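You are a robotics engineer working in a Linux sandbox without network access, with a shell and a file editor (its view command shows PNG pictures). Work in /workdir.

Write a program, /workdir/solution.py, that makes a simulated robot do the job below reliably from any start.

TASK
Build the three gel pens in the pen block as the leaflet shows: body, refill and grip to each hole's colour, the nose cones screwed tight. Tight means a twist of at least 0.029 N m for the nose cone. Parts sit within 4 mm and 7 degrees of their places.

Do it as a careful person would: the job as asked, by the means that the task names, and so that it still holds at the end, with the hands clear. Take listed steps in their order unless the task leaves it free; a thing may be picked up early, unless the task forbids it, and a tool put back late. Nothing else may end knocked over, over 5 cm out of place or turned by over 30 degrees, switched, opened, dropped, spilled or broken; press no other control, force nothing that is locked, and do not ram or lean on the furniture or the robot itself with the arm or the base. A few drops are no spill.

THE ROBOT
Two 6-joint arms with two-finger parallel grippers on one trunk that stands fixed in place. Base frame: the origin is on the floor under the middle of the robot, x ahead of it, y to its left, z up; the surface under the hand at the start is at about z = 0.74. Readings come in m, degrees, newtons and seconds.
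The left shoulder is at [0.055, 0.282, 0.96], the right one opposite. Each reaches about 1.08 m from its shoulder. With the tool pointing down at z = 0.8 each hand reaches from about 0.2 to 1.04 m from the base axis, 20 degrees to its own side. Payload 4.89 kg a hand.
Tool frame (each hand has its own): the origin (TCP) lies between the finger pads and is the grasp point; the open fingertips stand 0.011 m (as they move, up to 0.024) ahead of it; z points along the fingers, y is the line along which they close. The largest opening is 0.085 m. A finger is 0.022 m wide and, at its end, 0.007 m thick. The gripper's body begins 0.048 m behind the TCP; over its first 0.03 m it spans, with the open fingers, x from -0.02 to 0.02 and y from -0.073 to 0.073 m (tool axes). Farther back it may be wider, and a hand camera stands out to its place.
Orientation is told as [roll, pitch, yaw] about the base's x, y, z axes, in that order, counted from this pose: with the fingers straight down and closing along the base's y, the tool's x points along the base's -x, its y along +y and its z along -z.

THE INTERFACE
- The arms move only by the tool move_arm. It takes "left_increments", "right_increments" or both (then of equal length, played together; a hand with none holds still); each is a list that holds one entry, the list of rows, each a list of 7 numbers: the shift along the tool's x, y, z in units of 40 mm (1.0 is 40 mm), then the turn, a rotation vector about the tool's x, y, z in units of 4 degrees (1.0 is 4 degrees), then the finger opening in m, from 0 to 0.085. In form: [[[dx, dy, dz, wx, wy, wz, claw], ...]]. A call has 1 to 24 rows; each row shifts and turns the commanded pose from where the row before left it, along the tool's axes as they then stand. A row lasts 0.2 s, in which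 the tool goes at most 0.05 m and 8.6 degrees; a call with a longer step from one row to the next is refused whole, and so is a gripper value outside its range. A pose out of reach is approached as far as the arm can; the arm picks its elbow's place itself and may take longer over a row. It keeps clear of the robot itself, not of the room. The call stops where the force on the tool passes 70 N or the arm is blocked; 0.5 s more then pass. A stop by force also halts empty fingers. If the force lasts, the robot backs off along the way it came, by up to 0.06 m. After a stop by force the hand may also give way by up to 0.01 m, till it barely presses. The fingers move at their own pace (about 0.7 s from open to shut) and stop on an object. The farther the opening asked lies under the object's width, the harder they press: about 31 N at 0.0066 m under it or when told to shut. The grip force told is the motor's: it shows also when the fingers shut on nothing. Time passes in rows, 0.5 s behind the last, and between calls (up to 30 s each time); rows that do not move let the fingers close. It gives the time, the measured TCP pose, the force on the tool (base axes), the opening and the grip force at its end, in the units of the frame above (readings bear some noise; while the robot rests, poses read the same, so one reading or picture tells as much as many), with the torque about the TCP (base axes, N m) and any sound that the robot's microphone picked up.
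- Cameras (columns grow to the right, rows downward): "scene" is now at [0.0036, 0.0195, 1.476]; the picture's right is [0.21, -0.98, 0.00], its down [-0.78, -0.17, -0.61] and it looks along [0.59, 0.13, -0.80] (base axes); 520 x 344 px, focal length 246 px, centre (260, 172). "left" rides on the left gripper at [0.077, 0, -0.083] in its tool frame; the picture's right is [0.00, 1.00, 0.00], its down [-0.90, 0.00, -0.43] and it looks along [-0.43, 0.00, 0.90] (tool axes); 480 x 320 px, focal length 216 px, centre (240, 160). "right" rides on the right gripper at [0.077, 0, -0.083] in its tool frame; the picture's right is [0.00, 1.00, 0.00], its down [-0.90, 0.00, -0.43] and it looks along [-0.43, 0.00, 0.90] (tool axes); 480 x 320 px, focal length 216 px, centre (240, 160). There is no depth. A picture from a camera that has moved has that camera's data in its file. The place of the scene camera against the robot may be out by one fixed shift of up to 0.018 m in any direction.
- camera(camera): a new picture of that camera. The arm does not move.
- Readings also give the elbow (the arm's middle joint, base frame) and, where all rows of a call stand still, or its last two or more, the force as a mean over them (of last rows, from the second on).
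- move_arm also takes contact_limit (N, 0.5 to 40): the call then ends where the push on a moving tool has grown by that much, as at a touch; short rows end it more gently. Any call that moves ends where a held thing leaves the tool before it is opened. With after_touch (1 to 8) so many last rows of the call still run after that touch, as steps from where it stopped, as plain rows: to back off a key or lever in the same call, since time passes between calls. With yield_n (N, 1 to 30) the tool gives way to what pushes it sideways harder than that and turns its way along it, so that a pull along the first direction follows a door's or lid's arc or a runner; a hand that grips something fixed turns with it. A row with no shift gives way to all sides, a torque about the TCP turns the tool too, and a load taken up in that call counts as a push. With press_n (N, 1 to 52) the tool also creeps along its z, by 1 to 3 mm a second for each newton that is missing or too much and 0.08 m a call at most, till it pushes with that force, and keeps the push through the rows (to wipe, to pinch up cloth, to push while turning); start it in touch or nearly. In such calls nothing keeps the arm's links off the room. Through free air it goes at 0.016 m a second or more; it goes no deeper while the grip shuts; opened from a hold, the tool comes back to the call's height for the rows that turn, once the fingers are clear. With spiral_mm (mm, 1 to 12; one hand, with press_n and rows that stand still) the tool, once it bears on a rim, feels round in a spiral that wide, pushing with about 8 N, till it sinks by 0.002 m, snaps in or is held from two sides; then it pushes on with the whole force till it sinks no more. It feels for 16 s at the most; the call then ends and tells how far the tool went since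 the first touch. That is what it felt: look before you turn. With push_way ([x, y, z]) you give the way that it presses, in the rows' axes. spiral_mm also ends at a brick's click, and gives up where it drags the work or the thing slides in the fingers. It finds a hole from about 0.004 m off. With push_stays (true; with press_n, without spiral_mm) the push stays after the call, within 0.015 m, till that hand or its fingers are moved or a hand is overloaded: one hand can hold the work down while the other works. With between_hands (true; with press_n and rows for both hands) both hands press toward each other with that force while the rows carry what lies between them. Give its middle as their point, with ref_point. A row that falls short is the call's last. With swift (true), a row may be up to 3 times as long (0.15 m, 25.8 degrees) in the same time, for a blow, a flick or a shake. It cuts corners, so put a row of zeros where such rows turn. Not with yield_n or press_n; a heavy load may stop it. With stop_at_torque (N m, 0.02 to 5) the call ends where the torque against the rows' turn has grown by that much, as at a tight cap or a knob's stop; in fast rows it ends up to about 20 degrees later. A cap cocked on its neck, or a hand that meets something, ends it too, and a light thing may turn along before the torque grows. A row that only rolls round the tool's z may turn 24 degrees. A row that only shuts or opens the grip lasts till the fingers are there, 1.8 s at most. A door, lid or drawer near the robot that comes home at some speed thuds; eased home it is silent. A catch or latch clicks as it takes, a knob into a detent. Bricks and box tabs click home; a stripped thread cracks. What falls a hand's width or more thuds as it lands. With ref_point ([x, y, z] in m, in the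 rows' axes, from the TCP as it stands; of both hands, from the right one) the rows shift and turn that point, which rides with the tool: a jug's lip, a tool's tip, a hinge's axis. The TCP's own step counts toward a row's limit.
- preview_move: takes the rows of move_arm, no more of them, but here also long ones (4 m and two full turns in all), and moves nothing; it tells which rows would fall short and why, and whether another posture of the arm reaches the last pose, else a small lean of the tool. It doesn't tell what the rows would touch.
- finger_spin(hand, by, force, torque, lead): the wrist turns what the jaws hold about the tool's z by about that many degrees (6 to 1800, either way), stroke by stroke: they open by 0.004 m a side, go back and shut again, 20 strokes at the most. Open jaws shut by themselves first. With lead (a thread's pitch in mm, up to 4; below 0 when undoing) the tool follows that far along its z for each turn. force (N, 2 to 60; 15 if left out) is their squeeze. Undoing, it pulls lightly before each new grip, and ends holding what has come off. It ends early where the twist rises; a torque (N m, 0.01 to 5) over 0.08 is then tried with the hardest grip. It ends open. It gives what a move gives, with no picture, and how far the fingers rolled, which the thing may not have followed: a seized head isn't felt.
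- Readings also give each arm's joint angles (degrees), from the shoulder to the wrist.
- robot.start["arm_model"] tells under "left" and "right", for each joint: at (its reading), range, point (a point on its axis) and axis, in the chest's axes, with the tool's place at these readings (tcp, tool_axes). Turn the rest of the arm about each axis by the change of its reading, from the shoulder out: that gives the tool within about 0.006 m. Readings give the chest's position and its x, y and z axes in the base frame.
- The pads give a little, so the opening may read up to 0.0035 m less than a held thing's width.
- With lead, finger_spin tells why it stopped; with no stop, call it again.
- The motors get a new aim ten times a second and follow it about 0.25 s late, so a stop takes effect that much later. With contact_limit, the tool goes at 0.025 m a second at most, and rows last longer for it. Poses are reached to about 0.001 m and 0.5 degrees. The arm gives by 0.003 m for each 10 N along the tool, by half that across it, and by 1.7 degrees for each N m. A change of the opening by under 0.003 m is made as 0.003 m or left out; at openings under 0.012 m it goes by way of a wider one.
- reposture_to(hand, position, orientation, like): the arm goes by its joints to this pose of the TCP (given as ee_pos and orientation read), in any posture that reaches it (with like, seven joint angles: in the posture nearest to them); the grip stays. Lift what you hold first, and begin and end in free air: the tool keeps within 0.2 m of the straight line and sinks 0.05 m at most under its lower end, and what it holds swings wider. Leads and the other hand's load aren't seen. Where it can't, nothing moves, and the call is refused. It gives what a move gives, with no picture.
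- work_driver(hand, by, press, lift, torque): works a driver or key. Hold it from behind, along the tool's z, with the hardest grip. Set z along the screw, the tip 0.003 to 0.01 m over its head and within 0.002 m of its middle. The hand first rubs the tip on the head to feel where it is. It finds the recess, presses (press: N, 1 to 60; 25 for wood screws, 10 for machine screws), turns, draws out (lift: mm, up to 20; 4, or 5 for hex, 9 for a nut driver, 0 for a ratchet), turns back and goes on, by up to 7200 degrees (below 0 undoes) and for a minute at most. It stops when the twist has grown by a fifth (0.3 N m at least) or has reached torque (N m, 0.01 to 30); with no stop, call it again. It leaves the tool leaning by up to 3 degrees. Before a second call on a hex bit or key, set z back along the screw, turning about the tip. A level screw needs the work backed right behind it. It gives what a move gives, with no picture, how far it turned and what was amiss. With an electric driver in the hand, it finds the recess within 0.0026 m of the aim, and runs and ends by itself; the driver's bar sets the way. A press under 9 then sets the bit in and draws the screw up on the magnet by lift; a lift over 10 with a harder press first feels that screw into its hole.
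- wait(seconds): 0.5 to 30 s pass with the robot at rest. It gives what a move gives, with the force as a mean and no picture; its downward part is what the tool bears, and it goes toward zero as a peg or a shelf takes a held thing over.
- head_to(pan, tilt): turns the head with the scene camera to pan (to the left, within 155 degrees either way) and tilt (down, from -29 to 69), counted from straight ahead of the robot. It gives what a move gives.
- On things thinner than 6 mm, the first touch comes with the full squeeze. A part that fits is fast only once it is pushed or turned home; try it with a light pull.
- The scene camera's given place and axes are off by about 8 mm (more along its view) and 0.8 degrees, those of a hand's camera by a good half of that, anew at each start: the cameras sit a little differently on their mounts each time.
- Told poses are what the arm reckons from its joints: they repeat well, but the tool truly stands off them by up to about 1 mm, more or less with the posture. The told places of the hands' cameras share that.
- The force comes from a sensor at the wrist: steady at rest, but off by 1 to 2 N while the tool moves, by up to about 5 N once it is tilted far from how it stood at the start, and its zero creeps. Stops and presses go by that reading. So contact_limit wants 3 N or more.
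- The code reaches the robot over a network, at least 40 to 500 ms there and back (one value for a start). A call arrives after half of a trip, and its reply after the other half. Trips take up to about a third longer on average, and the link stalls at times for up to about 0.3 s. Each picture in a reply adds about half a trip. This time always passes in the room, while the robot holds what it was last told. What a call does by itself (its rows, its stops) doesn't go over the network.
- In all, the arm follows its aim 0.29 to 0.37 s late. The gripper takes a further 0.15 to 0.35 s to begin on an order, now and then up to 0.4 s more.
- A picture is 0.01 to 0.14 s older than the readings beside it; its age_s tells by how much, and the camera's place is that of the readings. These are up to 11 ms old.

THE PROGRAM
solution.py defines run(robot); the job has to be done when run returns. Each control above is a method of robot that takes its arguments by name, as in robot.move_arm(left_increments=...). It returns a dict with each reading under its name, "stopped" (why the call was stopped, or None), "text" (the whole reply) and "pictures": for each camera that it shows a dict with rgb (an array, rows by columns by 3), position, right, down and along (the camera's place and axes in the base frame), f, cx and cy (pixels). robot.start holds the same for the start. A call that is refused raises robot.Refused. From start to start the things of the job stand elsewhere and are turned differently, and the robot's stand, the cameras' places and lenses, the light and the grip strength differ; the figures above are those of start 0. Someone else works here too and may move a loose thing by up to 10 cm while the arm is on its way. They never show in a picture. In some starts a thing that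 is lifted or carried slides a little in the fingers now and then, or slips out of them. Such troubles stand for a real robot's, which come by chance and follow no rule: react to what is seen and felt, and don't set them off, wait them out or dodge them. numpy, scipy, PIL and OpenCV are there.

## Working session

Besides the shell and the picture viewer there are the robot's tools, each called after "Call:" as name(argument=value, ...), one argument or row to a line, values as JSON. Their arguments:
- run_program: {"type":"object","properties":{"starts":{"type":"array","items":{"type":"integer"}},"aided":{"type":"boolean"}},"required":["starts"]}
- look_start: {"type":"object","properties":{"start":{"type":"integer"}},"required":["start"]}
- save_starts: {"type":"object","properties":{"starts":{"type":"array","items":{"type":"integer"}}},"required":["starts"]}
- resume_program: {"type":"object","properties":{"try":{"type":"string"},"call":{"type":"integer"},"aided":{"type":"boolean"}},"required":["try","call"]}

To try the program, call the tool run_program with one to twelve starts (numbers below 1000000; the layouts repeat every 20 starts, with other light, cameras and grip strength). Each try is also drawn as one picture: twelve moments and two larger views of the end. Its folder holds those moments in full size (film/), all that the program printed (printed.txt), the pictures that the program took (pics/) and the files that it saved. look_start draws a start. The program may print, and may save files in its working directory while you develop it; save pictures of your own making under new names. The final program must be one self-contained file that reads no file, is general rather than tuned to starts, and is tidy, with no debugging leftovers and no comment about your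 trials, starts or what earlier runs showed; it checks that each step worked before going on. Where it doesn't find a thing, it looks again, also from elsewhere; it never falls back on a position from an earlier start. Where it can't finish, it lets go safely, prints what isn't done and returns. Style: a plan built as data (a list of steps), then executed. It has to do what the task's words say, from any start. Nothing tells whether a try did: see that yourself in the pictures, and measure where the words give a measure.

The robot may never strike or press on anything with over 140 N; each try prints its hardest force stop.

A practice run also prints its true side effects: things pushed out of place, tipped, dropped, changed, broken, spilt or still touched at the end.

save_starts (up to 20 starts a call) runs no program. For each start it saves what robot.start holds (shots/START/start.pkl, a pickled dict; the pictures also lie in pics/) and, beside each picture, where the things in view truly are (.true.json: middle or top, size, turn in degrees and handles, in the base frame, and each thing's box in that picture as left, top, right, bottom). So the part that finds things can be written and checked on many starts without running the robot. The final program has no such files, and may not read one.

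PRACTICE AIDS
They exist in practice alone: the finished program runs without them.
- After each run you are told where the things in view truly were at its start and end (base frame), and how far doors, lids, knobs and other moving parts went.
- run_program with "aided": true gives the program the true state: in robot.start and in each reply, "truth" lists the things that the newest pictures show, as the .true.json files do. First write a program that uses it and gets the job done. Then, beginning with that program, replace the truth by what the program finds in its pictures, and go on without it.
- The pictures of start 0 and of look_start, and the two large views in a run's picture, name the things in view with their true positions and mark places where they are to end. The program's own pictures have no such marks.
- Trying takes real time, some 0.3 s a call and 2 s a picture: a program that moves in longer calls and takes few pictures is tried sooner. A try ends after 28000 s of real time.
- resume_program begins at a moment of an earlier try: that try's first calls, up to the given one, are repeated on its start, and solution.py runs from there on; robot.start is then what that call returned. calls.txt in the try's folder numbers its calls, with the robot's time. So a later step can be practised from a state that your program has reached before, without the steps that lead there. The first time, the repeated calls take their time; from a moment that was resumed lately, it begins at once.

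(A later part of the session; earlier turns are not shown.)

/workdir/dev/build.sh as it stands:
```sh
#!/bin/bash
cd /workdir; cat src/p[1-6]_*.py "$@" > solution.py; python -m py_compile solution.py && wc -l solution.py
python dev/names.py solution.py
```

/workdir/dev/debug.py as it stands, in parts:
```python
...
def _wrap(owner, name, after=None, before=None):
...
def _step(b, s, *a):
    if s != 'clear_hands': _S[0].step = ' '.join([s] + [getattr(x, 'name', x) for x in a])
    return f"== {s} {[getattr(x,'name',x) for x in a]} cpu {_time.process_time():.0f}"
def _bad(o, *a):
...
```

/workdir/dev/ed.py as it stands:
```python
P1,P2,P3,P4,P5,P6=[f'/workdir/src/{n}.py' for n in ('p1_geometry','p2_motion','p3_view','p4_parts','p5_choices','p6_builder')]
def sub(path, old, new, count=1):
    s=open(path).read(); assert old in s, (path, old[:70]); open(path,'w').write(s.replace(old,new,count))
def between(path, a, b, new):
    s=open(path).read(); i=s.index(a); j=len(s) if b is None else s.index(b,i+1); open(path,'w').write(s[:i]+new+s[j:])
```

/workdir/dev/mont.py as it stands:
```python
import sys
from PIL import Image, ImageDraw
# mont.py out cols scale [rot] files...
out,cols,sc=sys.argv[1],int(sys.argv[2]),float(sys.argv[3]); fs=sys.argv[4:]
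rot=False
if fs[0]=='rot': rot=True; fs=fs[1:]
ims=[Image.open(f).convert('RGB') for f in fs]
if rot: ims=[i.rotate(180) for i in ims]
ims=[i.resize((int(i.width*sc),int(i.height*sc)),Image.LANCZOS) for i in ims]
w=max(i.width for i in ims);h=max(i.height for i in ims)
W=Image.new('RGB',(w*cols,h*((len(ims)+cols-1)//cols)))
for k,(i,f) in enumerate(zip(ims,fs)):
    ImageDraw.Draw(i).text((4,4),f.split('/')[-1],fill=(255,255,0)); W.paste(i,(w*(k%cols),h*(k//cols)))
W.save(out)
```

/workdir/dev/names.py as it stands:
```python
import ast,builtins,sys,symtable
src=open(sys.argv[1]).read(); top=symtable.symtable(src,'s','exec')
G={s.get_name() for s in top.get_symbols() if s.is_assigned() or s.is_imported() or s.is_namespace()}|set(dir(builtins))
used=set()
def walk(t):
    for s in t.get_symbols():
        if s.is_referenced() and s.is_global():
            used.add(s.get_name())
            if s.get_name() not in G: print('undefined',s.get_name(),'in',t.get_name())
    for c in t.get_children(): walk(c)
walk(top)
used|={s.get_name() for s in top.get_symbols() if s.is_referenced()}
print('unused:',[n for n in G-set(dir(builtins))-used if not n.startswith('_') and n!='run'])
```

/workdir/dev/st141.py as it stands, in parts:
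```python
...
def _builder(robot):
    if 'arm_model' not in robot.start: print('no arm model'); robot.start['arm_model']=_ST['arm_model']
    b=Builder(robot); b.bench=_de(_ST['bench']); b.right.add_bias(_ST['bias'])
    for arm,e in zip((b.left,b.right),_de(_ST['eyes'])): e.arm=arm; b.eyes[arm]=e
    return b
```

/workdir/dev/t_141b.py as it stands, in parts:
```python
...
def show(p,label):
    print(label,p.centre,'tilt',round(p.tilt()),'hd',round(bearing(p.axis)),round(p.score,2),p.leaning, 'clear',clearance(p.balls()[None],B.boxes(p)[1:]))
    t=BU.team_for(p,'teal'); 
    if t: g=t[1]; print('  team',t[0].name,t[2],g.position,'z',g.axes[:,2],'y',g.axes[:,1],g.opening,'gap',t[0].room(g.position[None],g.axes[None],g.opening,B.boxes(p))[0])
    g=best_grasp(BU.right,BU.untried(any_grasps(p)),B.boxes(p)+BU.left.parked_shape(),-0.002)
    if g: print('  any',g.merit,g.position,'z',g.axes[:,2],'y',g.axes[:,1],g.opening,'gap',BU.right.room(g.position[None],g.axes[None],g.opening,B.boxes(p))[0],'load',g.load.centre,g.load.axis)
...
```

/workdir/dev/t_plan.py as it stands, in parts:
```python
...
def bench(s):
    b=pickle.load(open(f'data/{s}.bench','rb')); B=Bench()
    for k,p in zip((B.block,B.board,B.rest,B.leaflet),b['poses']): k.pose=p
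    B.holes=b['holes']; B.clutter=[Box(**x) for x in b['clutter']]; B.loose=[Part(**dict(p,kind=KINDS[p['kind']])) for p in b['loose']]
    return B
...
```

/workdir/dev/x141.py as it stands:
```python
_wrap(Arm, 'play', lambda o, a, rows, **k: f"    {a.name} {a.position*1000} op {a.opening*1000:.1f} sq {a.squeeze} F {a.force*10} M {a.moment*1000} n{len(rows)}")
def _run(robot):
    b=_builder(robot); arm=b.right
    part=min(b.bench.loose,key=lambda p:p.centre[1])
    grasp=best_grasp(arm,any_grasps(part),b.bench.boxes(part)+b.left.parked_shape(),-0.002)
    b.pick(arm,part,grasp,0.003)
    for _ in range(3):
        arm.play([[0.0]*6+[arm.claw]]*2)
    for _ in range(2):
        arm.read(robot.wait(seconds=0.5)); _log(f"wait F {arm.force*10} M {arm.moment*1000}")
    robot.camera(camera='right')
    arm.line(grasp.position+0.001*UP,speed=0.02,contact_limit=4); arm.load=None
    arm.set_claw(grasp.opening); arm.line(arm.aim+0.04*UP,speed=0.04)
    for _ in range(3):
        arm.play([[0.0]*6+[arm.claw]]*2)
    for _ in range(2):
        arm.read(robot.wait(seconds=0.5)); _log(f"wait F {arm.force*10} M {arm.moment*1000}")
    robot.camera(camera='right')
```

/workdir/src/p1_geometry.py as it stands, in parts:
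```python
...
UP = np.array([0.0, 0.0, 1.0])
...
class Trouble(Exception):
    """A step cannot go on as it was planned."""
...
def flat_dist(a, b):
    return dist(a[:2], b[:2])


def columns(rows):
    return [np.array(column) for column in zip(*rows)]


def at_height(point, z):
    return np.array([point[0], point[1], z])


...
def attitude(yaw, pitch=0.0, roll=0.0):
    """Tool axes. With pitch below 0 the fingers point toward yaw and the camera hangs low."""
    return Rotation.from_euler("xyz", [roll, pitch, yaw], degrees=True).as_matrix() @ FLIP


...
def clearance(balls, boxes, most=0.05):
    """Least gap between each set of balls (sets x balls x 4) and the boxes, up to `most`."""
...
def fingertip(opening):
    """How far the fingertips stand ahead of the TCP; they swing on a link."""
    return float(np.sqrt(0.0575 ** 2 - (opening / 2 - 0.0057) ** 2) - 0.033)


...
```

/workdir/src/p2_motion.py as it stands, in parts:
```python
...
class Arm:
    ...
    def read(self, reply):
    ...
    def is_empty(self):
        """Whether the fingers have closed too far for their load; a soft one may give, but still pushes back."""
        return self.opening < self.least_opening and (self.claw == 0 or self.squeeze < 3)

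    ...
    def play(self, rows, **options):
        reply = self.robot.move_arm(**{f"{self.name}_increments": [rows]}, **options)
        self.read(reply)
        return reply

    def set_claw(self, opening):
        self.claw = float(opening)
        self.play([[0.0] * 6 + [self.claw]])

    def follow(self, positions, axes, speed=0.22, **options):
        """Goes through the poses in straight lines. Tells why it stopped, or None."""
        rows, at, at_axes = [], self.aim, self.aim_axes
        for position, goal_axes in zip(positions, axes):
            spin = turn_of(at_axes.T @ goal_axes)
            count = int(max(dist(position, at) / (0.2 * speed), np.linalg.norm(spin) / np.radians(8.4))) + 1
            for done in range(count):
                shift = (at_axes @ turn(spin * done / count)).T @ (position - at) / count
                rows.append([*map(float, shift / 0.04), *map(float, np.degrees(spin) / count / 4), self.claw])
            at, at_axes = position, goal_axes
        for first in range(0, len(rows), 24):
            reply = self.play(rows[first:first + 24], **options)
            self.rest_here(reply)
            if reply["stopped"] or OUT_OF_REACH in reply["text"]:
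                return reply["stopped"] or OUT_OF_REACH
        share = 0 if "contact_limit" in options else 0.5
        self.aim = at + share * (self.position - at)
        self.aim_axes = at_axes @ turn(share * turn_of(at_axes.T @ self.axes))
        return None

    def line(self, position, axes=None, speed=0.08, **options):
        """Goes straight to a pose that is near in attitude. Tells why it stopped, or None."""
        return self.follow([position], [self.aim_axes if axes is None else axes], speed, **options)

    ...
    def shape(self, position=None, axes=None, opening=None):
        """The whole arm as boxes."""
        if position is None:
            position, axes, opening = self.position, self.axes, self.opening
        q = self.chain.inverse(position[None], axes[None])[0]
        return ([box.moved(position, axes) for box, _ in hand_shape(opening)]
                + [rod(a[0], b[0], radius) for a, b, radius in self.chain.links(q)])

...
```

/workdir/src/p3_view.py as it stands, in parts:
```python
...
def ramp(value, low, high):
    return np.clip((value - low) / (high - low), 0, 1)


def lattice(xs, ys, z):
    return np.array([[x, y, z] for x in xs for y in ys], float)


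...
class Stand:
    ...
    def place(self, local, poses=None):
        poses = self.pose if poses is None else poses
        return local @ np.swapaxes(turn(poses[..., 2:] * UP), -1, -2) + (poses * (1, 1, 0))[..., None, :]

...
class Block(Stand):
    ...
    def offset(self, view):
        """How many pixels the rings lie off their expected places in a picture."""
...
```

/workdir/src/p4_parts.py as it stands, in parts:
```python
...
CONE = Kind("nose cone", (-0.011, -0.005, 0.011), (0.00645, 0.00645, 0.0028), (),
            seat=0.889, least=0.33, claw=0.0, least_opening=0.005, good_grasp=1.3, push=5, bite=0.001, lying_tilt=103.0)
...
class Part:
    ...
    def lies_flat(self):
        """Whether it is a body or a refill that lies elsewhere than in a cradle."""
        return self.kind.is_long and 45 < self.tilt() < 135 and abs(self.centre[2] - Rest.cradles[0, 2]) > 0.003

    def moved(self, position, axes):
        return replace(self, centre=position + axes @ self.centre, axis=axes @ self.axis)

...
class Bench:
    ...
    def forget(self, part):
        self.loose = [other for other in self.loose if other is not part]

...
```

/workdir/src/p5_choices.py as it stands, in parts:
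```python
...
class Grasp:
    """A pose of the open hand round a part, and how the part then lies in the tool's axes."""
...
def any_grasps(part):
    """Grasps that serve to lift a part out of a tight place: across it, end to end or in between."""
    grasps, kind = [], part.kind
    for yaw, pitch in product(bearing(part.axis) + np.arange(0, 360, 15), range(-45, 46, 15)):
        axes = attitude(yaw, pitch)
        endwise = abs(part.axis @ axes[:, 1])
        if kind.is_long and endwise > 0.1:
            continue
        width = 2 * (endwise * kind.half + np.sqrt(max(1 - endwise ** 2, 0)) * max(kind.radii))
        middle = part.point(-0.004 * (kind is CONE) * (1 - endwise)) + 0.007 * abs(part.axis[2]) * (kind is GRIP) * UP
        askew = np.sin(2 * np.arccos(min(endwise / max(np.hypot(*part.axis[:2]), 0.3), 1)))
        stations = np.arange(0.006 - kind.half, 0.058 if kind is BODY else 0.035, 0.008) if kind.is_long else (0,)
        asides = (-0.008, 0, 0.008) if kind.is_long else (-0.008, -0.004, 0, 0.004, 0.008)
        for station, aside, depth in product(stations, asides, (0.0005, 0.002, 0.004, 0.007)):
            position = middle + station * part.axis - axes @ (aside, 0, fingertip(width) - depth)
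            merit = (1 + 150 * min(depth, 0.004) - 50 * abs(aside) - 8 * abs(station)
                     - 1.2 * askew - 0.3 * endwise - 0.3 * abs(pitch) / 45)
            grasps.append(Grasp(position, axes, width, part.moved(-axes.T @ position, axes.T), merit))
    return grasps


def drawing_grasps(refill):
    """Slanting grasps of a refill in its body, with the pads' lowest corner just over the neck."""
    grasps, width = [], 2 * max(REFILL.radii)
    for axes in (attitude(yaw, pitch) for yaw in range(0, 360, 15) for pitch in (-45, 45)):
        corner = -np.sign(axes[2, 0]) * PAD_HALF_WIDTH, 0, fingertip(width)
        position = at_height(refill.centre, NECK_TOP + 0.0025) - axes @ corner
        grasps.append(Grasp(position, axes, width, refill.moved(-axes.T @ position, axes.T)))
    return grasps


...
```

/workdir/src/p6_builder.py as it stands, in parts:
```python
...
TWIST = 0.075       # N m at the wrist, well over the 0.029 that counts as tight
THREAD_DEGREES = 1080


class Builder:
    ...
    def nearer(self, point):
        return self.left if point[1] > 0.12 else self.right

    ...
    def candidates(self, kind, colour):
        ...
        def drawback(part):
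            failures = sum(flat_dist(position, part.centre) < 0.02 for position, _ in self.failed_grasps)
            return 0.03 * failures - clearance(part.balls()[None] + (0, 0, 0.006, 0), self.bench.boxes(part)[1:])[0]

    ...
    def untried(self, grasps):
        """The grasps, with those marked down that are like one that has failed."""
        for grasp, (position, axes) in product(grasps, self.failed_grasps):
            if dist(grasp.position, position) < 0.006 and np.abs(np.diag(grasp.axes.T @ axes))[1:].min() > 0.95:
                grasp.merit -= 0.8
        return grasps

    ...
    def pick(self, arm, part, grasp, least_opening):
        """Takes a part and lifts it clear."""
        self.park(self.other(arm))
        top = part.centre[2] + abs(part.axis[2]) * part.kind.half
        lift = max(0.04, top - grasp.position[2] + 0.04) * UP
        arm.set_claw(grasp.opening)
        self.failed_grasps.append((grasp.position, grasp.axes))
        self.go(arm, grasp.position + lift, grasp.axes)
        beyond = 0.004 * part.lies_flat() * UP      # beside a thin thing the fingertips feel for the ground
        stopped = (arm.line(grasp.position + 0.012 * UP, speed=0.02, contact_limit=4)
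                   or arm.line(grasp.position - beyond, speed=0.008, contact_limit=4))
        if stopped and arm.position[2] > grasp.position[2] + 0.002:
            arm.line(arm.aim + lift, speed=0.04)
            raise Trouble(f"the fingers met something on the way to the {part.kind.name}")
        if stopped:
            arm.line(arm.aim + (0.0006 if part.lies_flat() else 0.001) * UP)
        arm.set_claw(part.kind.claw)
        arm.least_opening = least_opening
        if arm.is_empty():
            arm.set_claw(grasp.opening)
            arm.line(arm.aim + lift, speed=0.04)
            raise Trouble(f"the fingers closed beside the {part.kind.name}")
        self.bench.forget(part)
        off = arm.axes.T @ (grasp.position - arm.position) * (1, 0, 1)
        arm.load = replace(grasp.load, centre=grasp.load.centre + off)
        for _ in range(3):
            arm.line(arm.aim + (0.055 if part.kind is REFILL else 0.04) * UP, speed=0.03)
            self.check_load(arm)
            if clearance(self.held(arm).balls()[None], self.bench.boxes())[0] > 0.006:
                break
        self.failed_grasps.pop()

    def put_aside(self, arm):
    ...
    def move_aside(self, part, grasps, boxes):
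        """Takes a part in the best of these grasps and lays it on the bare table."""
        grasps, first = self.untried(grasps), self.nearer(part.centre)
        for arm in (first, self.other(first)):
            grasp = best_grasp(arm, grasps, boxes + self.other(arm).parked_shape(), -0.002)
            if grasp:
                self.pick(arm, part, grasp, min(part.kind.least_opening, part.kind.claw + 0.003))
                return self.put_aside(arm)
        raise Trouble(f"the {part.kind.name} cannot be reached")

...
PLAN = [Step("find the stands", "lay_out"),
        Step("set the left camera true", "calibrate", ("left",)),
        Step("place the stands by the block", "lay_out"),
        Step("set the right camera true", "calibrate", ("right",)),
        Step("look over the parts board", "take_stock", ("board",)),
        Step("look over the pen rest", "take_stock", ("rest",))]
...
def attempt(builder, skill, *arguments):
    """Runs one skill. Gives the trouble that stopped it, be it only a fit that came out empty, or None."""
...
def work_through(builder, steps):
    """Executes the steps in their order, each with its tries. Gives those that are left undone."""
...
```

Call:
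resume_program(
  try="036_start141",
  call=575,
  aided=true,
)

```text
start 141: the program ran to its end; ended at 1598 s after 21 calls; force stops 0; side effects: none; picture: runs/037_start141/film.png
truly, at the start (base frame, m): pen block middle [0.545, 0.144, 0.761], turned -125.0 degrees; gel pen body middle [0.541, 0.402, 0.766], turned -153.0 degrees; gel refill middle [0.596, -0.126, 0.808], turned 94.0 degrees; pen grip middle [0.629, -0.085, 0.754], turned 114.0 degrees; gel pen body middle [0.582, 0.422, 0.766], turned -153.0 degrees; gel refill middle [0.591, -0.036, 0.808], turned 94.0 degrees; pen grip middle [0.529, -0.138, 0.764], turned 141.0 degrees; gel pen body middle [0.501, 0.382, 0.766], turned -153.0 degrees; gel refill middle [0.593, -0.081, 0.808], turned 94.0 degrees; pen grip middle [0.564, -0.089, 0.764], turned 124.0 degrees; nose cone middle [0.562, -0.132, 0.755], turned -15.0 degrees; nose cone middle [0.537, -0.024, 0.755], turned -25.0 degrees; nose cone middle [0.497, -0.017, 0.755], turned -105.0 degrees; gel pen leaflet middle [0.771, 0.131, 0.873], turned -93.0 degrees; folded purple t-shirt middle [0.73, -0.33, 0.771], turned -89.0 degrees; folded purple t-shirt middle [0.74, -0.326, 0.75], turned -91.0 degrees
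truly, at the end (base frame, m): pen block middle [0.545, 0.144, 0.761], turned -125.0 degrees; gel pen body middle [0.577, 0.189, 0.818], turned -115.0 degrees; gel refill middle [0.577, 0.189, 0.843], turned 101.0 degrees; pen grip middle [0.577, 0.189, 0.864], turned 102.0 degrees; gel pen body middle [0.545, 0.144, 0.818], turned 1.0 degrees; gel refill middle [0.545, 0.144, 0.843], turned -139.0 degrees; pen grip middle [0.545, 0.144, 0.864], turned 141.0 degrees; gel pen body middle [0.514, 0.098, 0.818], turned -30.0 degrees; gel refill middle [0.514, 0.098, 0.843], turned 97.0 degrees; pen grip middle [0.514, 0.098, 0.864], turned 123.0 degrees; nose cone middle [0.562, -0.131, 0.755], turned -10.0 degrees; nose cone middle [0.537, -0.024, 0.755], turned -25.0 degrees; nose cone middle [0.577, 0.189, 0.889], turned 159.0 degrees; pen parts board middle [0.543, -0.084, 0.76], turned -86.0 degrees; folded purple t-shirt middle [0.73, -0.33, 0.771], turned -89.0 degrees; folded purple t-shirt middle [0.74, -0.326, 0.75], turned -91.0 degrees
0 troubles; [20 p1 1598s] wait F [-2. 10. -9.] M [-130.  -40.  -30.] ; last:
```

```bash
cd /workdir && cat runs/037_start141/log.txt; python3 dev/mont.py /tmp/m.png 2 1.3 $(ls runs/037_start141/pics/*_right.png | sort -t/ -k4 -n | tail -2)
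```

```text
[0 p0 0s]  pick right at [ 554.4 -128.7  777.4] merit 2.29 open 33 lean -180 down 0 roll 0 load [-8.  -0.1 22.2]
[1 p0 1565s]     right [ 573.6 -149.   867.7] op 33.6 sq 0.0 F [-7.  1. -2.] M [ -10. -130.  -10.] n1
[2 p0 1571s]     right [ 553.2 -129.3  817.5] op 33.6 sq 0.1 F [-3.  4. -4.] M [-60. -70. -20.] n24
[3 p0 1573s]     right [ 554.  -129.1  789.3] op 33.6 sq 0.0 F [-5.  7.  0.] M [-60. -90. -10.] n8
[4 p0 1576s]     right [ 554.3 -129.   777.1] op 33.6 sq 0.0 F [-3.  6.  1.] M [-70. -50. -10.] n8
[5 p0 1577s]     right [ 554.4 -129.   777.7] op 22.9 sq 41.9 F [ 3.  0. 22.] M [ -50. -100.  -20.] n1
[6 p0 1579s]     right [ 554.6 -129.   817.2] op 22.9 sq 42.0 F [ -4.   9. -10.] M [-110.  -60.  -30.] n7
[6 p0 1579s]   picked op 0.0229 sq 42.0
[7 p0 1580s]     right [ 554.5 -129.   817. ] op 22.9 sq 41.9 F [-1.  9. -9.] M [-120.  -20.  -30.] n2
[8 p0 1582s]     right [ 554.5 -129.   817. ] op 22.9 sq 41.5 F [ -6.   8. -10.] M [-90. -90. -30.] n2
[9 p0 1583s]     right [ 554.5 -129.   817. ] op 22.9 sq 41.3 F [ -2.  10. -10.] M [-130.  -30.  -30.] n2
[10 p0 1584s] wait F [ -3.  11. -12.] M [-140.  -50.  -40.]
[11 p0 1585s] wait F [-4. 10. -7.] M [-120.  -70.  -40.]
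[13 p1 1589s]    move_arm right [ 554.1 -129.7  777.7] op=0.0229 F=[0.2, 0.9, 0.2] Mz=-0.01 stop=touch []
[13 p1 1589s]     right [ 554.2 -128.9  777.9] op 22.9 sq 41.6 F [2. 9. 2.] M [-120.   20.  -10.] n10
[14 p1 1590s]     right [ 554.2 -128.9  777.9] op 32.5 sq 0.1 F [-2.  7. -2.] M [-100.  -30.  -10.] n1
[15 p1 1592s]     right [ 554.4 -128.9  818.1] op 32.5 sq 0.0 F [  0.   9. -10.] M [-130.  -10.  -20.] n6
[16 p1 1593s]     right [ 554.4 -129.   817.8] op 32.5 sq 0.1 F [ -2.   8. -10.] M [-110.  -40.  -20.] n2
[17 p1 1594s]     right [ 554.4 -129.   817.9] op 32.5 sq 0.0 F [ -5.   6. -10.] M [-90. -80. -30.] n2
[18 p1 1596s]     right [ 554.4 -129.   817.9] op 32.5 sq 0.0 F [-3.  7. -9.] M [-100.  -40.  -30.] n2
[19 p1 1597s] wait F [-3.  8. -8.] M [-100.  -40.  -30.]
[20 p1 1598s] wait F [-2. 10. -9.] M [-130.  -40.  -30.]
```

View /tmp/m.png

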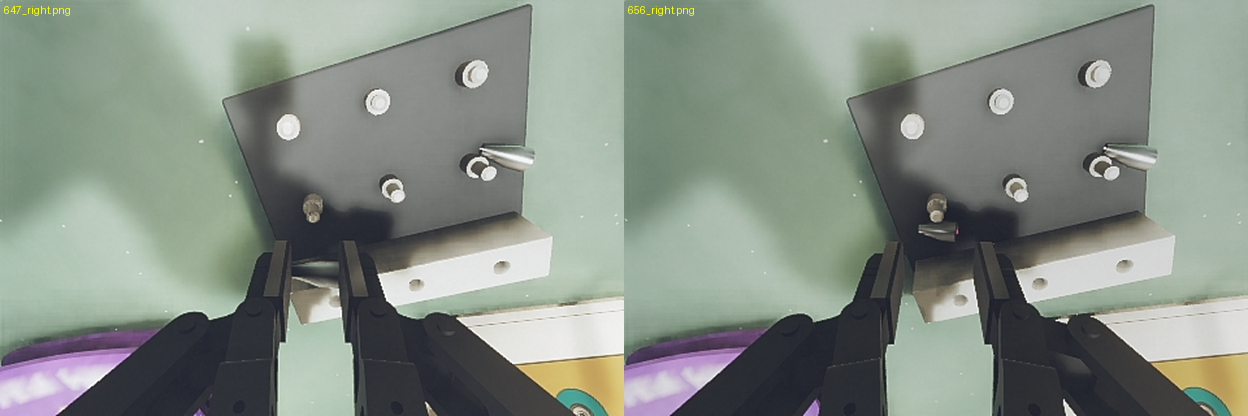

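```bash
cd /workdir && sed -i 's/    b.pick(arm,part,grasp,0.003)/    grasp.position=grasp.position+0.0015*UP; b.pick(arm,part,grasp,0.003)/' dev/x141.py && dev/build.sh dev/debug.py dev/st141.py dev/x141.py | tail -1
```

```text
unused: []
```

Call:
resume_program(
  try="036_start141",
  call=575,
  aided=true,
)

```text
start 141: the program ran to its end; ended at 1598 s after 21 calls; force stops 0; side effects: none; picture: runs/038_start141/film.png
truly, at the start (base frame, m): pen block middle [0.545, 0.144, 0.761], turned -125.0 degrees; gel pen body middle [0.541, 0.402, 0.766], turned -153.0 degrees; gel refill middle [0.596, -0.126, 0.808], turned 94.0 degrees; pen grip middle [0.629, -0.085, 0.754], turned 114.0 degrees; gel pen body middle [0.582, 0.422, 0.766], turned -153.0 degrees; gel refill middle [0.591, -0.036, 0.808], turned 94.0 degrees; pen grip middle [0.529, -0.138, 0.764], turned 141.0 degrees; gel pen body middle [0.501, 0.382, 0.766], turned -153.0 degrees; gel refill middle [0.593, -0.081, 0.808], turned 94.0 degrees; pen grip middle [0.564, -0.089, 0.764], turned 124.0 degrees; nose cone middle [0.562, -0.132, 0.755], turned -15.0 degrees; nose cone middle [0.537, -0.024, 0.755], turned -25.0 degrees; nose cone middle [0.497, -0.017, 0.755], turned -105.0 degrees; gel pen leaflet middle [0.771, 0.131, 0.873], turned -93.0 degrees; folded purple t-shirt middle [0.73, -0.33, 0.771], turned -89.0 degrees; folded purple t-shirt middle [0.74, -0.326, 0.75], turned -91.0 degrees
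truly, at the end (base frame, m): pen block middle [0.545, 0.144, 0.761], turned -125.0 degrees; gel pen body middle [0.577, 0.189, 0.818], turned -115.0 degrees; gel pen body middle [0.545, 0.144, 0.818], turned 1.0 degrees; pen grip middle [0.545, 0.144, 0.864], turned 141.0 degrees; gel pen body middle [0.514, 0.098, 0.818], turned -30.0 degrees; pen grip middle [0.514, 0.098, 0.864], turned 123.0 degrees; nose cone middle [0.564, -0.135, 0.755], turned -6.0 degrees; nose cone middle [0.539, -0.024, 0.755], turned -25.0 degrees; pen parts board middle [0.544, -0.084, 0.76], turned -87.0 degrees; folded purple t-shirt middle [0.73, -0.33, 0.771], turned -89.0 degrees; folded purple t-shirt middle [0.74, -0.326, 0.75], turned -91.0 degrees; gel pen leaflet middle [0.771, 0.131, 0.873], turned -93.0 degrees; pen rest middle [0.541, 0.402, 0.752], turned -63.0 degrees
0 troubles; [20 p1 1598s] wait F [ -4.  10. -10.] M [-130.  -70.  -10.] ; last:
```

```bash
cd /workdir && cat runs/038_start141/log.txt; python3 dev/mont.py /tmp/m.png 2 1.3 $(ls runs/038_start141/pics/*_right.png | sort -t/ -k4 -n | tail -2)
```

```text
[0 p0 0s]  pick right at [ 554.4 -128.7  778.9] merit 2.29 open 33 lean -180 down 0 roll 0 load [-8.  -0.1 22.2]
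[1 p0 1565s]     right [ 573.5 -149.   867.7] op 33.6 sq 0.0 F [-7.  2. -2.] M [ -20. -120.  -10.] n1
[2 p0 1571s]     right [ 553.8 -128.7  819. ] op 33.6 sq 0.0 F [ 1.  5. -5.] M [-60. -20. -10.] n24
[3 p0 1573s]     right [ 553.5 -129.2  791.4] op 33.6 sq 0.0 F [-5.  6. -1.] M [-50. -80. -10.] n8
[4 p0 1576s]     right [ 553.9 -128.8  779.2] op 33.6 sq 0.1 F [-4.  6.  0.] M [-70. -60. -10.] n8
[5 p0 1577s]     right [ 553.6 -129.2  786.9] op 8.4 sq 41.6 F [-54. -19. 182.] M [-330. -100.   70.] n1
[6 p0 1580s]     right [ 553.6 -129.1  818.9] op 7.2 sq 42.0 F [ -5.   6. -43.] M [-200.  -50.  -20.] n7
[6 p0 1580s]   picked op 0.0072 sq 42.0
[7 p0 1581s]     right [ 553.7 -129.2  819. ] op 7.2 sq 41.9 F [ -1.   6. -39.] M [-210.  -10.  -30.] n2
[8 p0 1582s]     right [ 553.7 -129.2  819. ] op 7.2 sq 41.8 F [ -3.   9. -39.] M [-250.  -40.  -30.] n2
[9 p0 1583s]     right [ 553.7 -129.2  819. ] op 7.2 sq 41.9 F [ -2.   8. -41.] M [-250.  -20.  -20.] n2
[10 p0 1584s] wait F [ -3.   8. -39.] M [-230.  -40.  -30.]
[11 p0 1585s] wait F [  0.   8. -37.] M [-240.    0.  -30.]
[13 p1 1588s]    move_arm right [ 553.3 -130.5  791.4] op=0.0067 F=[0.0, 0.6, -2.9] Mz=0.0 stop=touch []
[13 p1 1588s]     right [ 553.4 -129.7  791.6] op 6.7 sq 41.6 F [  0.   6. -29.] M [-120.    0.    0.] n10
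[14 p1 1590s]     right [ 554.1 -129.7  791.6] op 33.6 sq 0.1 F [ 0.  7. -9.] M [-90.   0. -20.] n1
[15 p1 1592s]     right [ 554.1 -129.3  831.8] op 33.6 sq 0.1 F [-5.  6. -9.] M [-70. -90. -20.] n6
[16 p1 1593s]     right [ 554.1 -129.3  831.7] op 33.6 sq 0.1 F [-6.  5. -7.] M [-60. -90. -20.] n2
[17 p1 1594s]     right [ 554.1 -129.3  831.7] op 33.6 sq 0.0 F [ -4.   5. -11.] M [-60. -70. -20.] n2
[18 p1 1595s]     right [ 554.1 -129.3  831.7] op 33.6 sq 0.0 F [-4.  8. -9.] M [-110.  -70.  -20.] n2
[19 p1 1596s] wait F [-3.  6. -7.] M [-70. -50. -20.]
[20 p1 1598s] wait F [ -4.  10. -10.] M [-130.  -70.  -10.]
```

View /tmp/m.png

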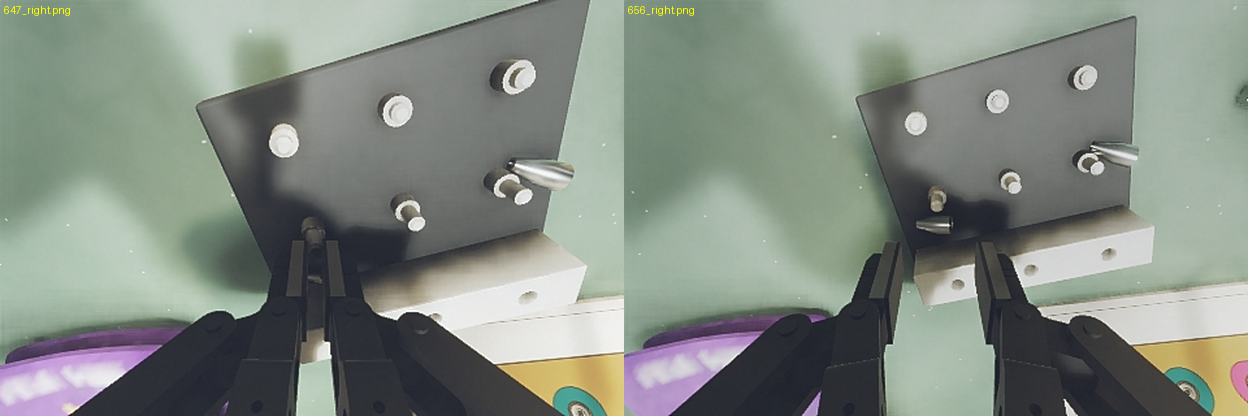

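```bash
cd /workdir && export OMP_NUM_THREADS=1 OPENBLAS_NUM_THREADS=1 && cp -r src /tmp/src_035 && grep -n -A12 "^def clearance" src/p1_geometry.py && grep -n -A3 "^def ramp" src/p3_view.py && python3 - <<'E'
exec(open('/workdir/dev/ed.py').read())
sub(P2,'''    def follow(self, positions, axes, speed=0.22, **options):''','''    def weigh(self):
        """The weight that the hand bears at rest, along with the sensor's offset."""
        self.play([[0.0] * 6 + [self.claw]] * 2)
        return -self.force[2]

    def follow(self, positions, axes, speed=0.22, **options):''')
sub(P5,'''        askew = np.sin(''','''        middle = middle - endwise * kind.half * abs(part.axis[2]) * UP      # the pads must reach the lower end
        askew = np.sin(''')
sub(P5,'''def drawing_grasps(refill):''','''def unhindered(grasps, boxes):
    """The grasps, with those marked down in which something else stands between the pads."""
    positions, axes, widths = columns((grasp.position, grasp.axes, grasp.opening) for grasp in grasps)
    local = lattice((-0.009, -0.003, 0.003, 0.009), (-0.3, 0, 0.3), 0.021) * np.array([[(1, w, 1)] for w in widths])
    points = positions[:, None] + local @ axes.transpose(0, 2, 1)
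    gaps = clearance(np.concatenate([points, np.zeros((*points.shape[:2], 1))], 2), boxes)
    return [replace(grasp, merit=grasp.merit - 0.5 * (gap < 0)) for grasp, gap in zip(grasps, gaps)]


def drawing_grasps(refill):''')
sub(P6,'''        grasps, first = self.untried(grasps), self.nearer(part.centre)''','''        grasps, first = unhindered(self.untried(grasps), boxes), self.nearer(part.centre)''')
sub(P6,'''            failures = sum(flat_dist(position, part.centre) < 0.02 for position, _ in self.failed_grasps)''',
'''            failures = sum(ramp(flat_dist(position, part.centre), 0.05, 0.015) for position, _ in self.failed_grasps)''')
sub(P6,'''        beyond = 0.004 * part.lies_flat() * UP ''','''        unladen = arm.weigh()
        beyond = 0.004 * part.lies_flat() * UP ''')
sub(P6,'''        if arm.is_empty():
            arm.set_claw(grasp.opening)
            arm.line(arm.aim + lift, speed=0.04)
            raise Trouble(f"the fingers closed beside the {part.kind.name}")
''','''        if arm.is_empty() or arm.position[2] > arm.aim[2] + 0.004:      # a finger may ride up on the part
            withdraw(f"the fingers closed beside the {part.kind.name}")
''')
sub(P6,'''            arm.line(arm.aim + lift, speed=0.04)
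            raise Trouble(f"the fingers met something on the way to the {part.kind.name}")
''','''            withdraw(f"the fingers met something on the way to the {part.kind.name}")
''')
sub(P6,'''        """Takes a part and lifts it clear."""
''','''        """Takes a part and lifts it clear."""
        def withdraw(why):
            arm.load = None
            if arm.claw < grasp.opening:
                arm.set_claw(grasp.opening)
            arm.line(arm.aim + lift, speed=0.04)
            raise Trouble(why)

''')
sub(P6,'''                break
        self.failed_grasps.pop()''','''                break
        if arm.weigh() > unladen + STAND_WEIGHT:
            arm.line(grasp.position, speed=0.015, contact_limit=4)
            self.bench.loose.append(part)
            withdraw(f"a stand came up with the {part.kind.name} and has been set down again")
        self.failed_grasps.pop()''')
sub(P6,'''THREAD_DEGREES = 1080
''','''THREAD_DEGREES = 1080
STAND_WEIGHT = 2.0  # N, less than any stand and far more than any part weighs
''')
E
sed -n '/    def pick/,/    def put_aside/p' src/p6_builder.py
sed -i 's/BU.untried(any_grasps(p))/unhindered(BU.untried(any_grasps(p)),B.boxes(p))/' dev/t_141b.py; timeout 500 python3 dev/t_141b.py 2>&1 | grep -v "0.19[0-9]\|0.20[0-9]" | head -24
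```

```text
128:def clearance(balls, boxes, most=0.05):
129-    """Least gap between each set of balls (sets x balls x 4) and the boxes, up to `most`."""
130-    points, radii = balls[..., :3].reshape(-1, 3), balls[..., 3].ravel()
131-    gaps = np.full(len(points), most)
132-    for box in boxes:
133-        reach = np.linalg.norm(box.half) + box.round + most
134-        near = np.flatnonzero(((points - box.centre) ** 2).sum(1) < (reach + radii) ** 2)
135-        gaps[near] = np.minimum(gaps[near], box.distance(points[near]) - radii[near])
136-    return gaps.reshape(balls.shape[:-1]).min(-1)
137-
138-
139-def climb(score, start, spread, rounds=12, crowd=100):
140-    """Cross-entropy search for the best of `score`, which rates many rows at once."""
23:def ramp(value, low, high):
24-    return np.clip((value - low) / (high - low), 0, 1)
25-
26-
    def pick(self, arm, part, grasp, least_opening):
        """Takes a part and lifts it clear."""
        def withdraw(why):
            arm.load = None
            if arm.claw < grasp.opening:
                arm.set_claw(grasp.opening)
            arm.line(arm.aim + lift, speed=0.04)
            raise Trouble(why)

        self.park(self.other(arm))
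        top = part.centre[2] + abs(part.axis[2]) * part.kind.half
        lift = max(0.04, top - grasp.position[2] + 0.04) * UP
        arm.set_claw(grasp.opening)
        self.failed_grasps.append((grasp.position, grasp.axes))
        self.go(arm, grasp.position + lift, grasp.axes)
        unladen = arm.weigh()
        beyond = 0.004 * part.lies_flat() * UP      # beside a thin thing the fingertips feel for the ground
        stopped = (arm.line(grasp.position + 0.012 * UP, speed=0.02, contact_limit=4)
                   or arm.line(grasp.position - beyond, speed=0.008, contact_limit=4))
        if stopped and arm.position[2] > grasp.position[2] + 0.002:
            withdraw(f"the fingers met something on the way to the {part.kind.name}")
        if stopped:
            arm.line(arm.aim + (0.0006 if part.lies_flat() else 0.001) * UP)
        arm.set_claw(part.kind.claw)
        arm.least_opening = least_opening
        if arm.is_empty() or arm.position[2] > arm.aim[2] + 0.004:      # a finger may ride up on the part
            withdraw(f"the fingers closed beside the {part.kind.name}")
        self.bench.forget(part)
        off = arm.axes.T @ (grasp.position - arm.position) * (1, 0, 1)
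        arm.load = replace(grasp.load, centre=grasp.load.centre + off)
        for _ in range(3):
            arm.line(arm.aim + (0.055 if part.kind is REFILL else 0.04) * UP, speed=0.03)
            self.check_load(arm)
            if clearance(self.held(arm).balls()[None], self.bench.boxes())[0] > 0.006:
                break
        if arm.weigh() > unladen + STAND_WEIGHT:
            arm.line(grasp.position, speed=0.015, contact_limit=4)
            self.bench.loose.append(part)
            withdraw(f"a stand came up with the {part.kind.name} and has been set down again")
        self.failed_grasps.pop()

    def put_aside(self, arm):
(619, 621, 625, 628, 630, 633) board [ 0.5438 -0.0834  4.7686]
nose cone [ 0.5622 -0.1305  0.7552] tilt 103 hd -102 0.54 False clear [-0.0001]
nose cone [ 0.5367 -0.0272  0.7552] tilt 103 hd -93 0.34 False clear [-0.0037]
  team right 0.7345822147971858 [ 0.5366 -0.0295  0.7785] z [ 0.0313  0.6813 -0.7314] y [ 0.9989 -0.046   0.    ] 0.022 gap [0.0017]
  any 2.5970465315720594 [ 0.5371 -0.0193  0.7766] z [ 0.  0. -1.] y [-0.9989  0.046   0.    ] 0.022 gap [0.0023] load [0.0079 0.     0.0214] [ 0.9744 -0.      0.225 ]
(651, 653, 655, 657, 659) board [ 0.3105 -0.1065  5.7384]
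nose cone [ 0.3635 -0.1203  0.7552] tilt 103 hd -43 0.52 False clear [-0.0001]
  any 1.5425303073304837 [ 0.3635 -0.1203  0.7749] z [ 0.  0. -1.] y [ 0.7331 -0.6801  0.    ] 0.033 gap [-0.0003] load [-0.      0.0001  0.0197] [0.     0.9744 0.225 ]
(661, 664, 666, 668, 671, 673) board [ 0.3108 -0.1075  5.7397]
nose cone [ 0.3626 -0.1199  0.7552] tilt 103 hd -41 0.58 False clear [-0.0001]
  any 1.6882157161753453 [ 0.3625 -0.1198  0.7749] z [ 0.  0. -1.] y [ 0.7547 -0.6561  0.    ] 0.033 gap [0.0001] load [0.     0.0001 0.0197] [0.     0.9744 0.225 ]
(675, 677, 679, 682, 684) board [ 0.3101 -0.1081  5.7396]
nose cone [ 0.3623 -0.1203  0.7552] tilt 103 hd -42 0.56 False clear [-0.0001]
  any 1.5162316417059611 [ 0.3595 -0.1232  0.7764] z [ 0.  0. -1.] y [-0.7399  0.6727  0.    ] 0.033 gap [0.003] load [-0.004  -0.0001  0.0212] [-0.     -0.9744  0.225 ]
(686, 688, 691, 693, 695, 697, 700) board [ 0.3101 -0.1075  5.7251]
nose cone [ 0.3622 -0.1203  0.7552] tilt 103 hd -41 0.52 False clear [-0.0001]
  any 2.016231641705961 [ 0.3595 -0.1233  0.7764] z [ 0.  0. -1.] y [-0.7571  0.6533  0.    ] 0.033 gap [0.003] load [-0.004  -0.0001  0.0212] [-0.     -0.9744  0.225 ]
(710, 712, 714, 716, 718, 720) board [ 0.3103 -0.1071  5.7268]
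nose cone [ 0.3629 -0.1203  0.7552] tilt 103 hd -38 0.49 False clear [-0.0001]
  any 1.9441246957346685 [ 0.3629 -0.1203  0.7764] z [ 0.  0. -1.] y [ 0.7841 -0.6206  0.    ] 0.033 gap [0.0015] load [0.     0.0001 0.0212] [-0.      0.9744  0.225 ]
(729, 731, 733, 736, 739, 742) board [ 0.3103 -0.1071  5.7268]
```

```bash
cd /workdir && python3 - <<'E'
exec(open('/workdir/dev/ed.py').read())
sub(P5,'''        middle = middle - endwise * kind.half * abs(part.axis[2]) * UP      # the pads must reach the lower end
''','''        if kind is CONE:    # end to end, the pads must reach down to its tip
            middle = middle - endwise * kind.half * abs(part.axis[2]) * UP
''')
E
cat > dev/x141.py <<'E'
_wrap(Arm, 'weigh', lambda o, a: f"    weigh {a.name} {o*10:.0f}")
_CAP=99999
def _run(robot):
    b=_builder(robot); arm=b.right
    peg=b.bench.board.place(b.bench.board.pegs)[4]
    ghost=Part(CONE,None,at_height(peg,0.761),UP); axes=attitude(-90)
    g=Grasp(at_height(peg,0.759+fingertip(0.01)),axes,0.022,ghost.moved(-axes.T@at_height(peg,0.783),axes.T))
    real=b.bench.board.pegs; type(b.bench.board).pegs=np.delete(real,4,0)
    attempt(b,'pick',arm,ghost,g,0.003); b.bench.forget(ghost); b.failed_grasps=[]
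    type(b.bench.board).pegs=real
    undone=work_through(b,PLAN[-4:]); attempt(b,'clear_hands'); print(undone)
E
dev/build.sh dev/debug.py dev/st141.py dev/x141.py | tail -1
```

```text
unused: []
```

Call:
resume_program(
  try="036_start141",
  call=575,
  aided=true,
)

```text
start 141: the program ran to its end; ended at 1562 s after 0 calls; force stops 0; side effects: none; picture: runs/039_start141/film.png
truly, at the start (base frame, m): pen block middle [0.545, 0.144, 0.761], turned -125.0 degrees; gel pen body middle [0.541, 0.402, 0.766], turned -153.0 degrees; gel refill middle [0.596, -0.126, 0.808], turned 94.0 degrees; pen grip middle [0.629, -0.085, 0.754], turned 114.0 degrees; gel pen body middle [0.582, 0.422, 0.766], turned -153.0 degrees; gel refill middle [0.591, -0.036, 0.808], turned 94.0 degrees; pen grip middle [0.529, -0.138, 0.764], turned 141.0 degrees; gel pen body middle [0.501, 0.382, 0.766], turned -153.0 degrees; gel refill middle [0.593, -0.081, 0.808], turned 94.0 degrees; pen grip middle [0.564, -0.089, 0.764], turned 124.0 degrees; nose cone middle [0.562, -0.132, 0.755], turned -15.0 degrees; nose cone middle [0.537, -0.024, 0.755], turned -25.0 degrees; nose cone middle [0.497, -0.017, 0.755], turned -105.0 degrees; gel pen leaflet middle [0.771, 0.131, 0.873], turned -93.0 degrees; folded purple t-shirt middle [0.73, -0.33, 0.771], turned -89.0 degrees; folded purple t-shirt middle [0.74, -0.326, 0.75], turned -91.0 degrees
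truly, at the end (base frame, m): pen block middle [0.545, 0.144, 0.761], turned -125.0 degrees; gel pen body middle [0.577, 0.189, 0.818], turned -115.0 degrees; pen grip middle [0.577, 0.189, 0.864], turned 102.0 degrees; gel pen body middle [0.545, 0.144, 0.818], turned 1.0 degrees; pen grip middle [0.545, 0.144, 0.864], turned 141.0 degrees; gel pen body middle [0.514, 0.098, 0.818], turned -30.0 degrees; pen grip middle [0.514, 0.098, 0.864], turned 123.0 degrees; nose cone middle [0.562, -0.132, 0.755], turned -15.0 degrees; nose cone middle [0.537, -0.024, 0.755], turned -25.0 degrees; pen parts board middle [0.543, -0.084, 0.76], turned -86.0 degrees; folded purple t-shirt middle [0.73, -0.33, 0.771], turned -89.0 degrees; folded purple t-shirt middle [0.74, -0.326, 0.75], turned -91.0 degrees; pen rest middle [0.541, 0.402, 0.752], turned -63.0 degrees; gel pen leaflet middle [0.771, 0.131, 0.873], turned -93.0 degrees
0 troubles; TypeError: sequence item 2: expected str instance, Part found ; last:
```

```bash
cd /workdir && cut -c1-220 runs/039_start141/log.txt
```

```text
Traceback (most recent call last):
  File "solution.py", line 2304, in _run
    attempt(b,'pick',arm,ghost,g,0.003); b.bench.forget(ghost); b.failed_grasps=[]
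    ~~~~~~~^^^^^^^^^^^^^^^^^^^^^^^^^^^^
  File "solution.py", line 2230, in g
    if before: _log(before(*a, **k))
                    ~~~~~~^^^^^^^^^
  File "solution.py", line 2244, in _step
    if s != 'clear_hands': _S[0].step = ' '.join([s] + [getattr(x, 'name', x) for x in a])
                                        ~~~~~~~~^^^^^^^^^^^^^^^^^^^^^^^^^^^^^^^^^^^^^^^^^^
TypeError: sequence item 2: expected str instance, Part found
```

```bash
cd /workdir && sed -i "s/' '.join(\[s\] + \[getattr(x, 'name', x) for x in a\])/' '.join([s] + [str(getattr(x, 'name', x))[:20] for x in a])/; s/{\[getattr(x,'name',x) for x in a\]}/{[str(getattr(x,'name',x))[:20] for x in a]}/" dev/debug.py && dev/build.sh dev/debug.py dev/st141.py dev/x141.py | tail -1
```

```text
unused: []
```

Call:
resume_program(
  try="036_start141",
  call=575,
  aided=true,
)

```text
start 141: the program ran to its end; ended at 2356 s after 242 calls; force stops 0; side effects: none; picture: runs/040_start141/film.png
truly, at the start (base frame, m): pen block middle [0.545, 0.144, 0.761], turned -125.0 degrees; gel pen body middle [0.541, 0.402, 0.766], turned -153.0 degrees; gel refill middle [0.596, -0.126, 0.808], turned 94.0 degrees; pen grip middle [0.629, -0.085, 0.754], turned 114.0 degrees; gel pen body middle [0.582, 0.422, 0.766], turned -153.0 degrees; gel refill middle [0.591, -0.036, 0.808], turned 94.0 degrees; pen grip middle [0.529, -0.138, 0.764], turned 141.0 degrees; gel pen body middle [0.501, 0.382, 0.766], turned -153.0 degrees; gel refill middle [0.593, -0.081, 0.808], turned 94.0 degrees; pen grip middle [0.564, -0.089, 0.764], turned 124.0 degrees; nose cone middle [0.562, -0.132, 0.755], turned -15.0 degrees; nose cone middle [0.537, -0.024, 0.755], turned -25.0 degrees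; nose cone middle [0.497, -0.017, 0.755], turned -105.0 degrees; gel pen leaflet middle [0.771, 0.131, 0.873], turned -93.0 degrees; folded purple t-shirt middle [0.73, -0.33, 0.771], turned -89.0 degrees; folded purple t-shirt middle [0.74, -0.326, 0.75], turned -91.0 degrees
truly, at the end (base frame, m): pen block middle [0.544, 0.143, 0.761], turned -125.0 degrees; gel pen body middle [0.576, 0.188, 0.818], turned -115.0 degrees; pen grip middle [0.576, 0.188, 0.864], turned 102.0 degrees; gel pen body middle [0.544, 0.142, 0.818], turned 4.0 degrees; pen grip middle [0.544, 0.142, 0.864], turned 147.0 degrees; gel pen body middle [0.512, 0.097, 0.818], turned -27.0 degrees; pen grip middle [0.512, 0.097, 0.864], turned 116.0 degrees; nose cone middle [0.544, 0.142, 0.889], turned -167.0 degrees; nose cone middle [0.512, 0.097, 0.889], turned -158.0 degrees; nose cone middle [0.576, 0.188, 0.889], turned 159.0 degrees; pen rest middle [0.541, 0.402, 0.752], turned -63.0 degrees
1 troubles; [] ; last: screw purple
```

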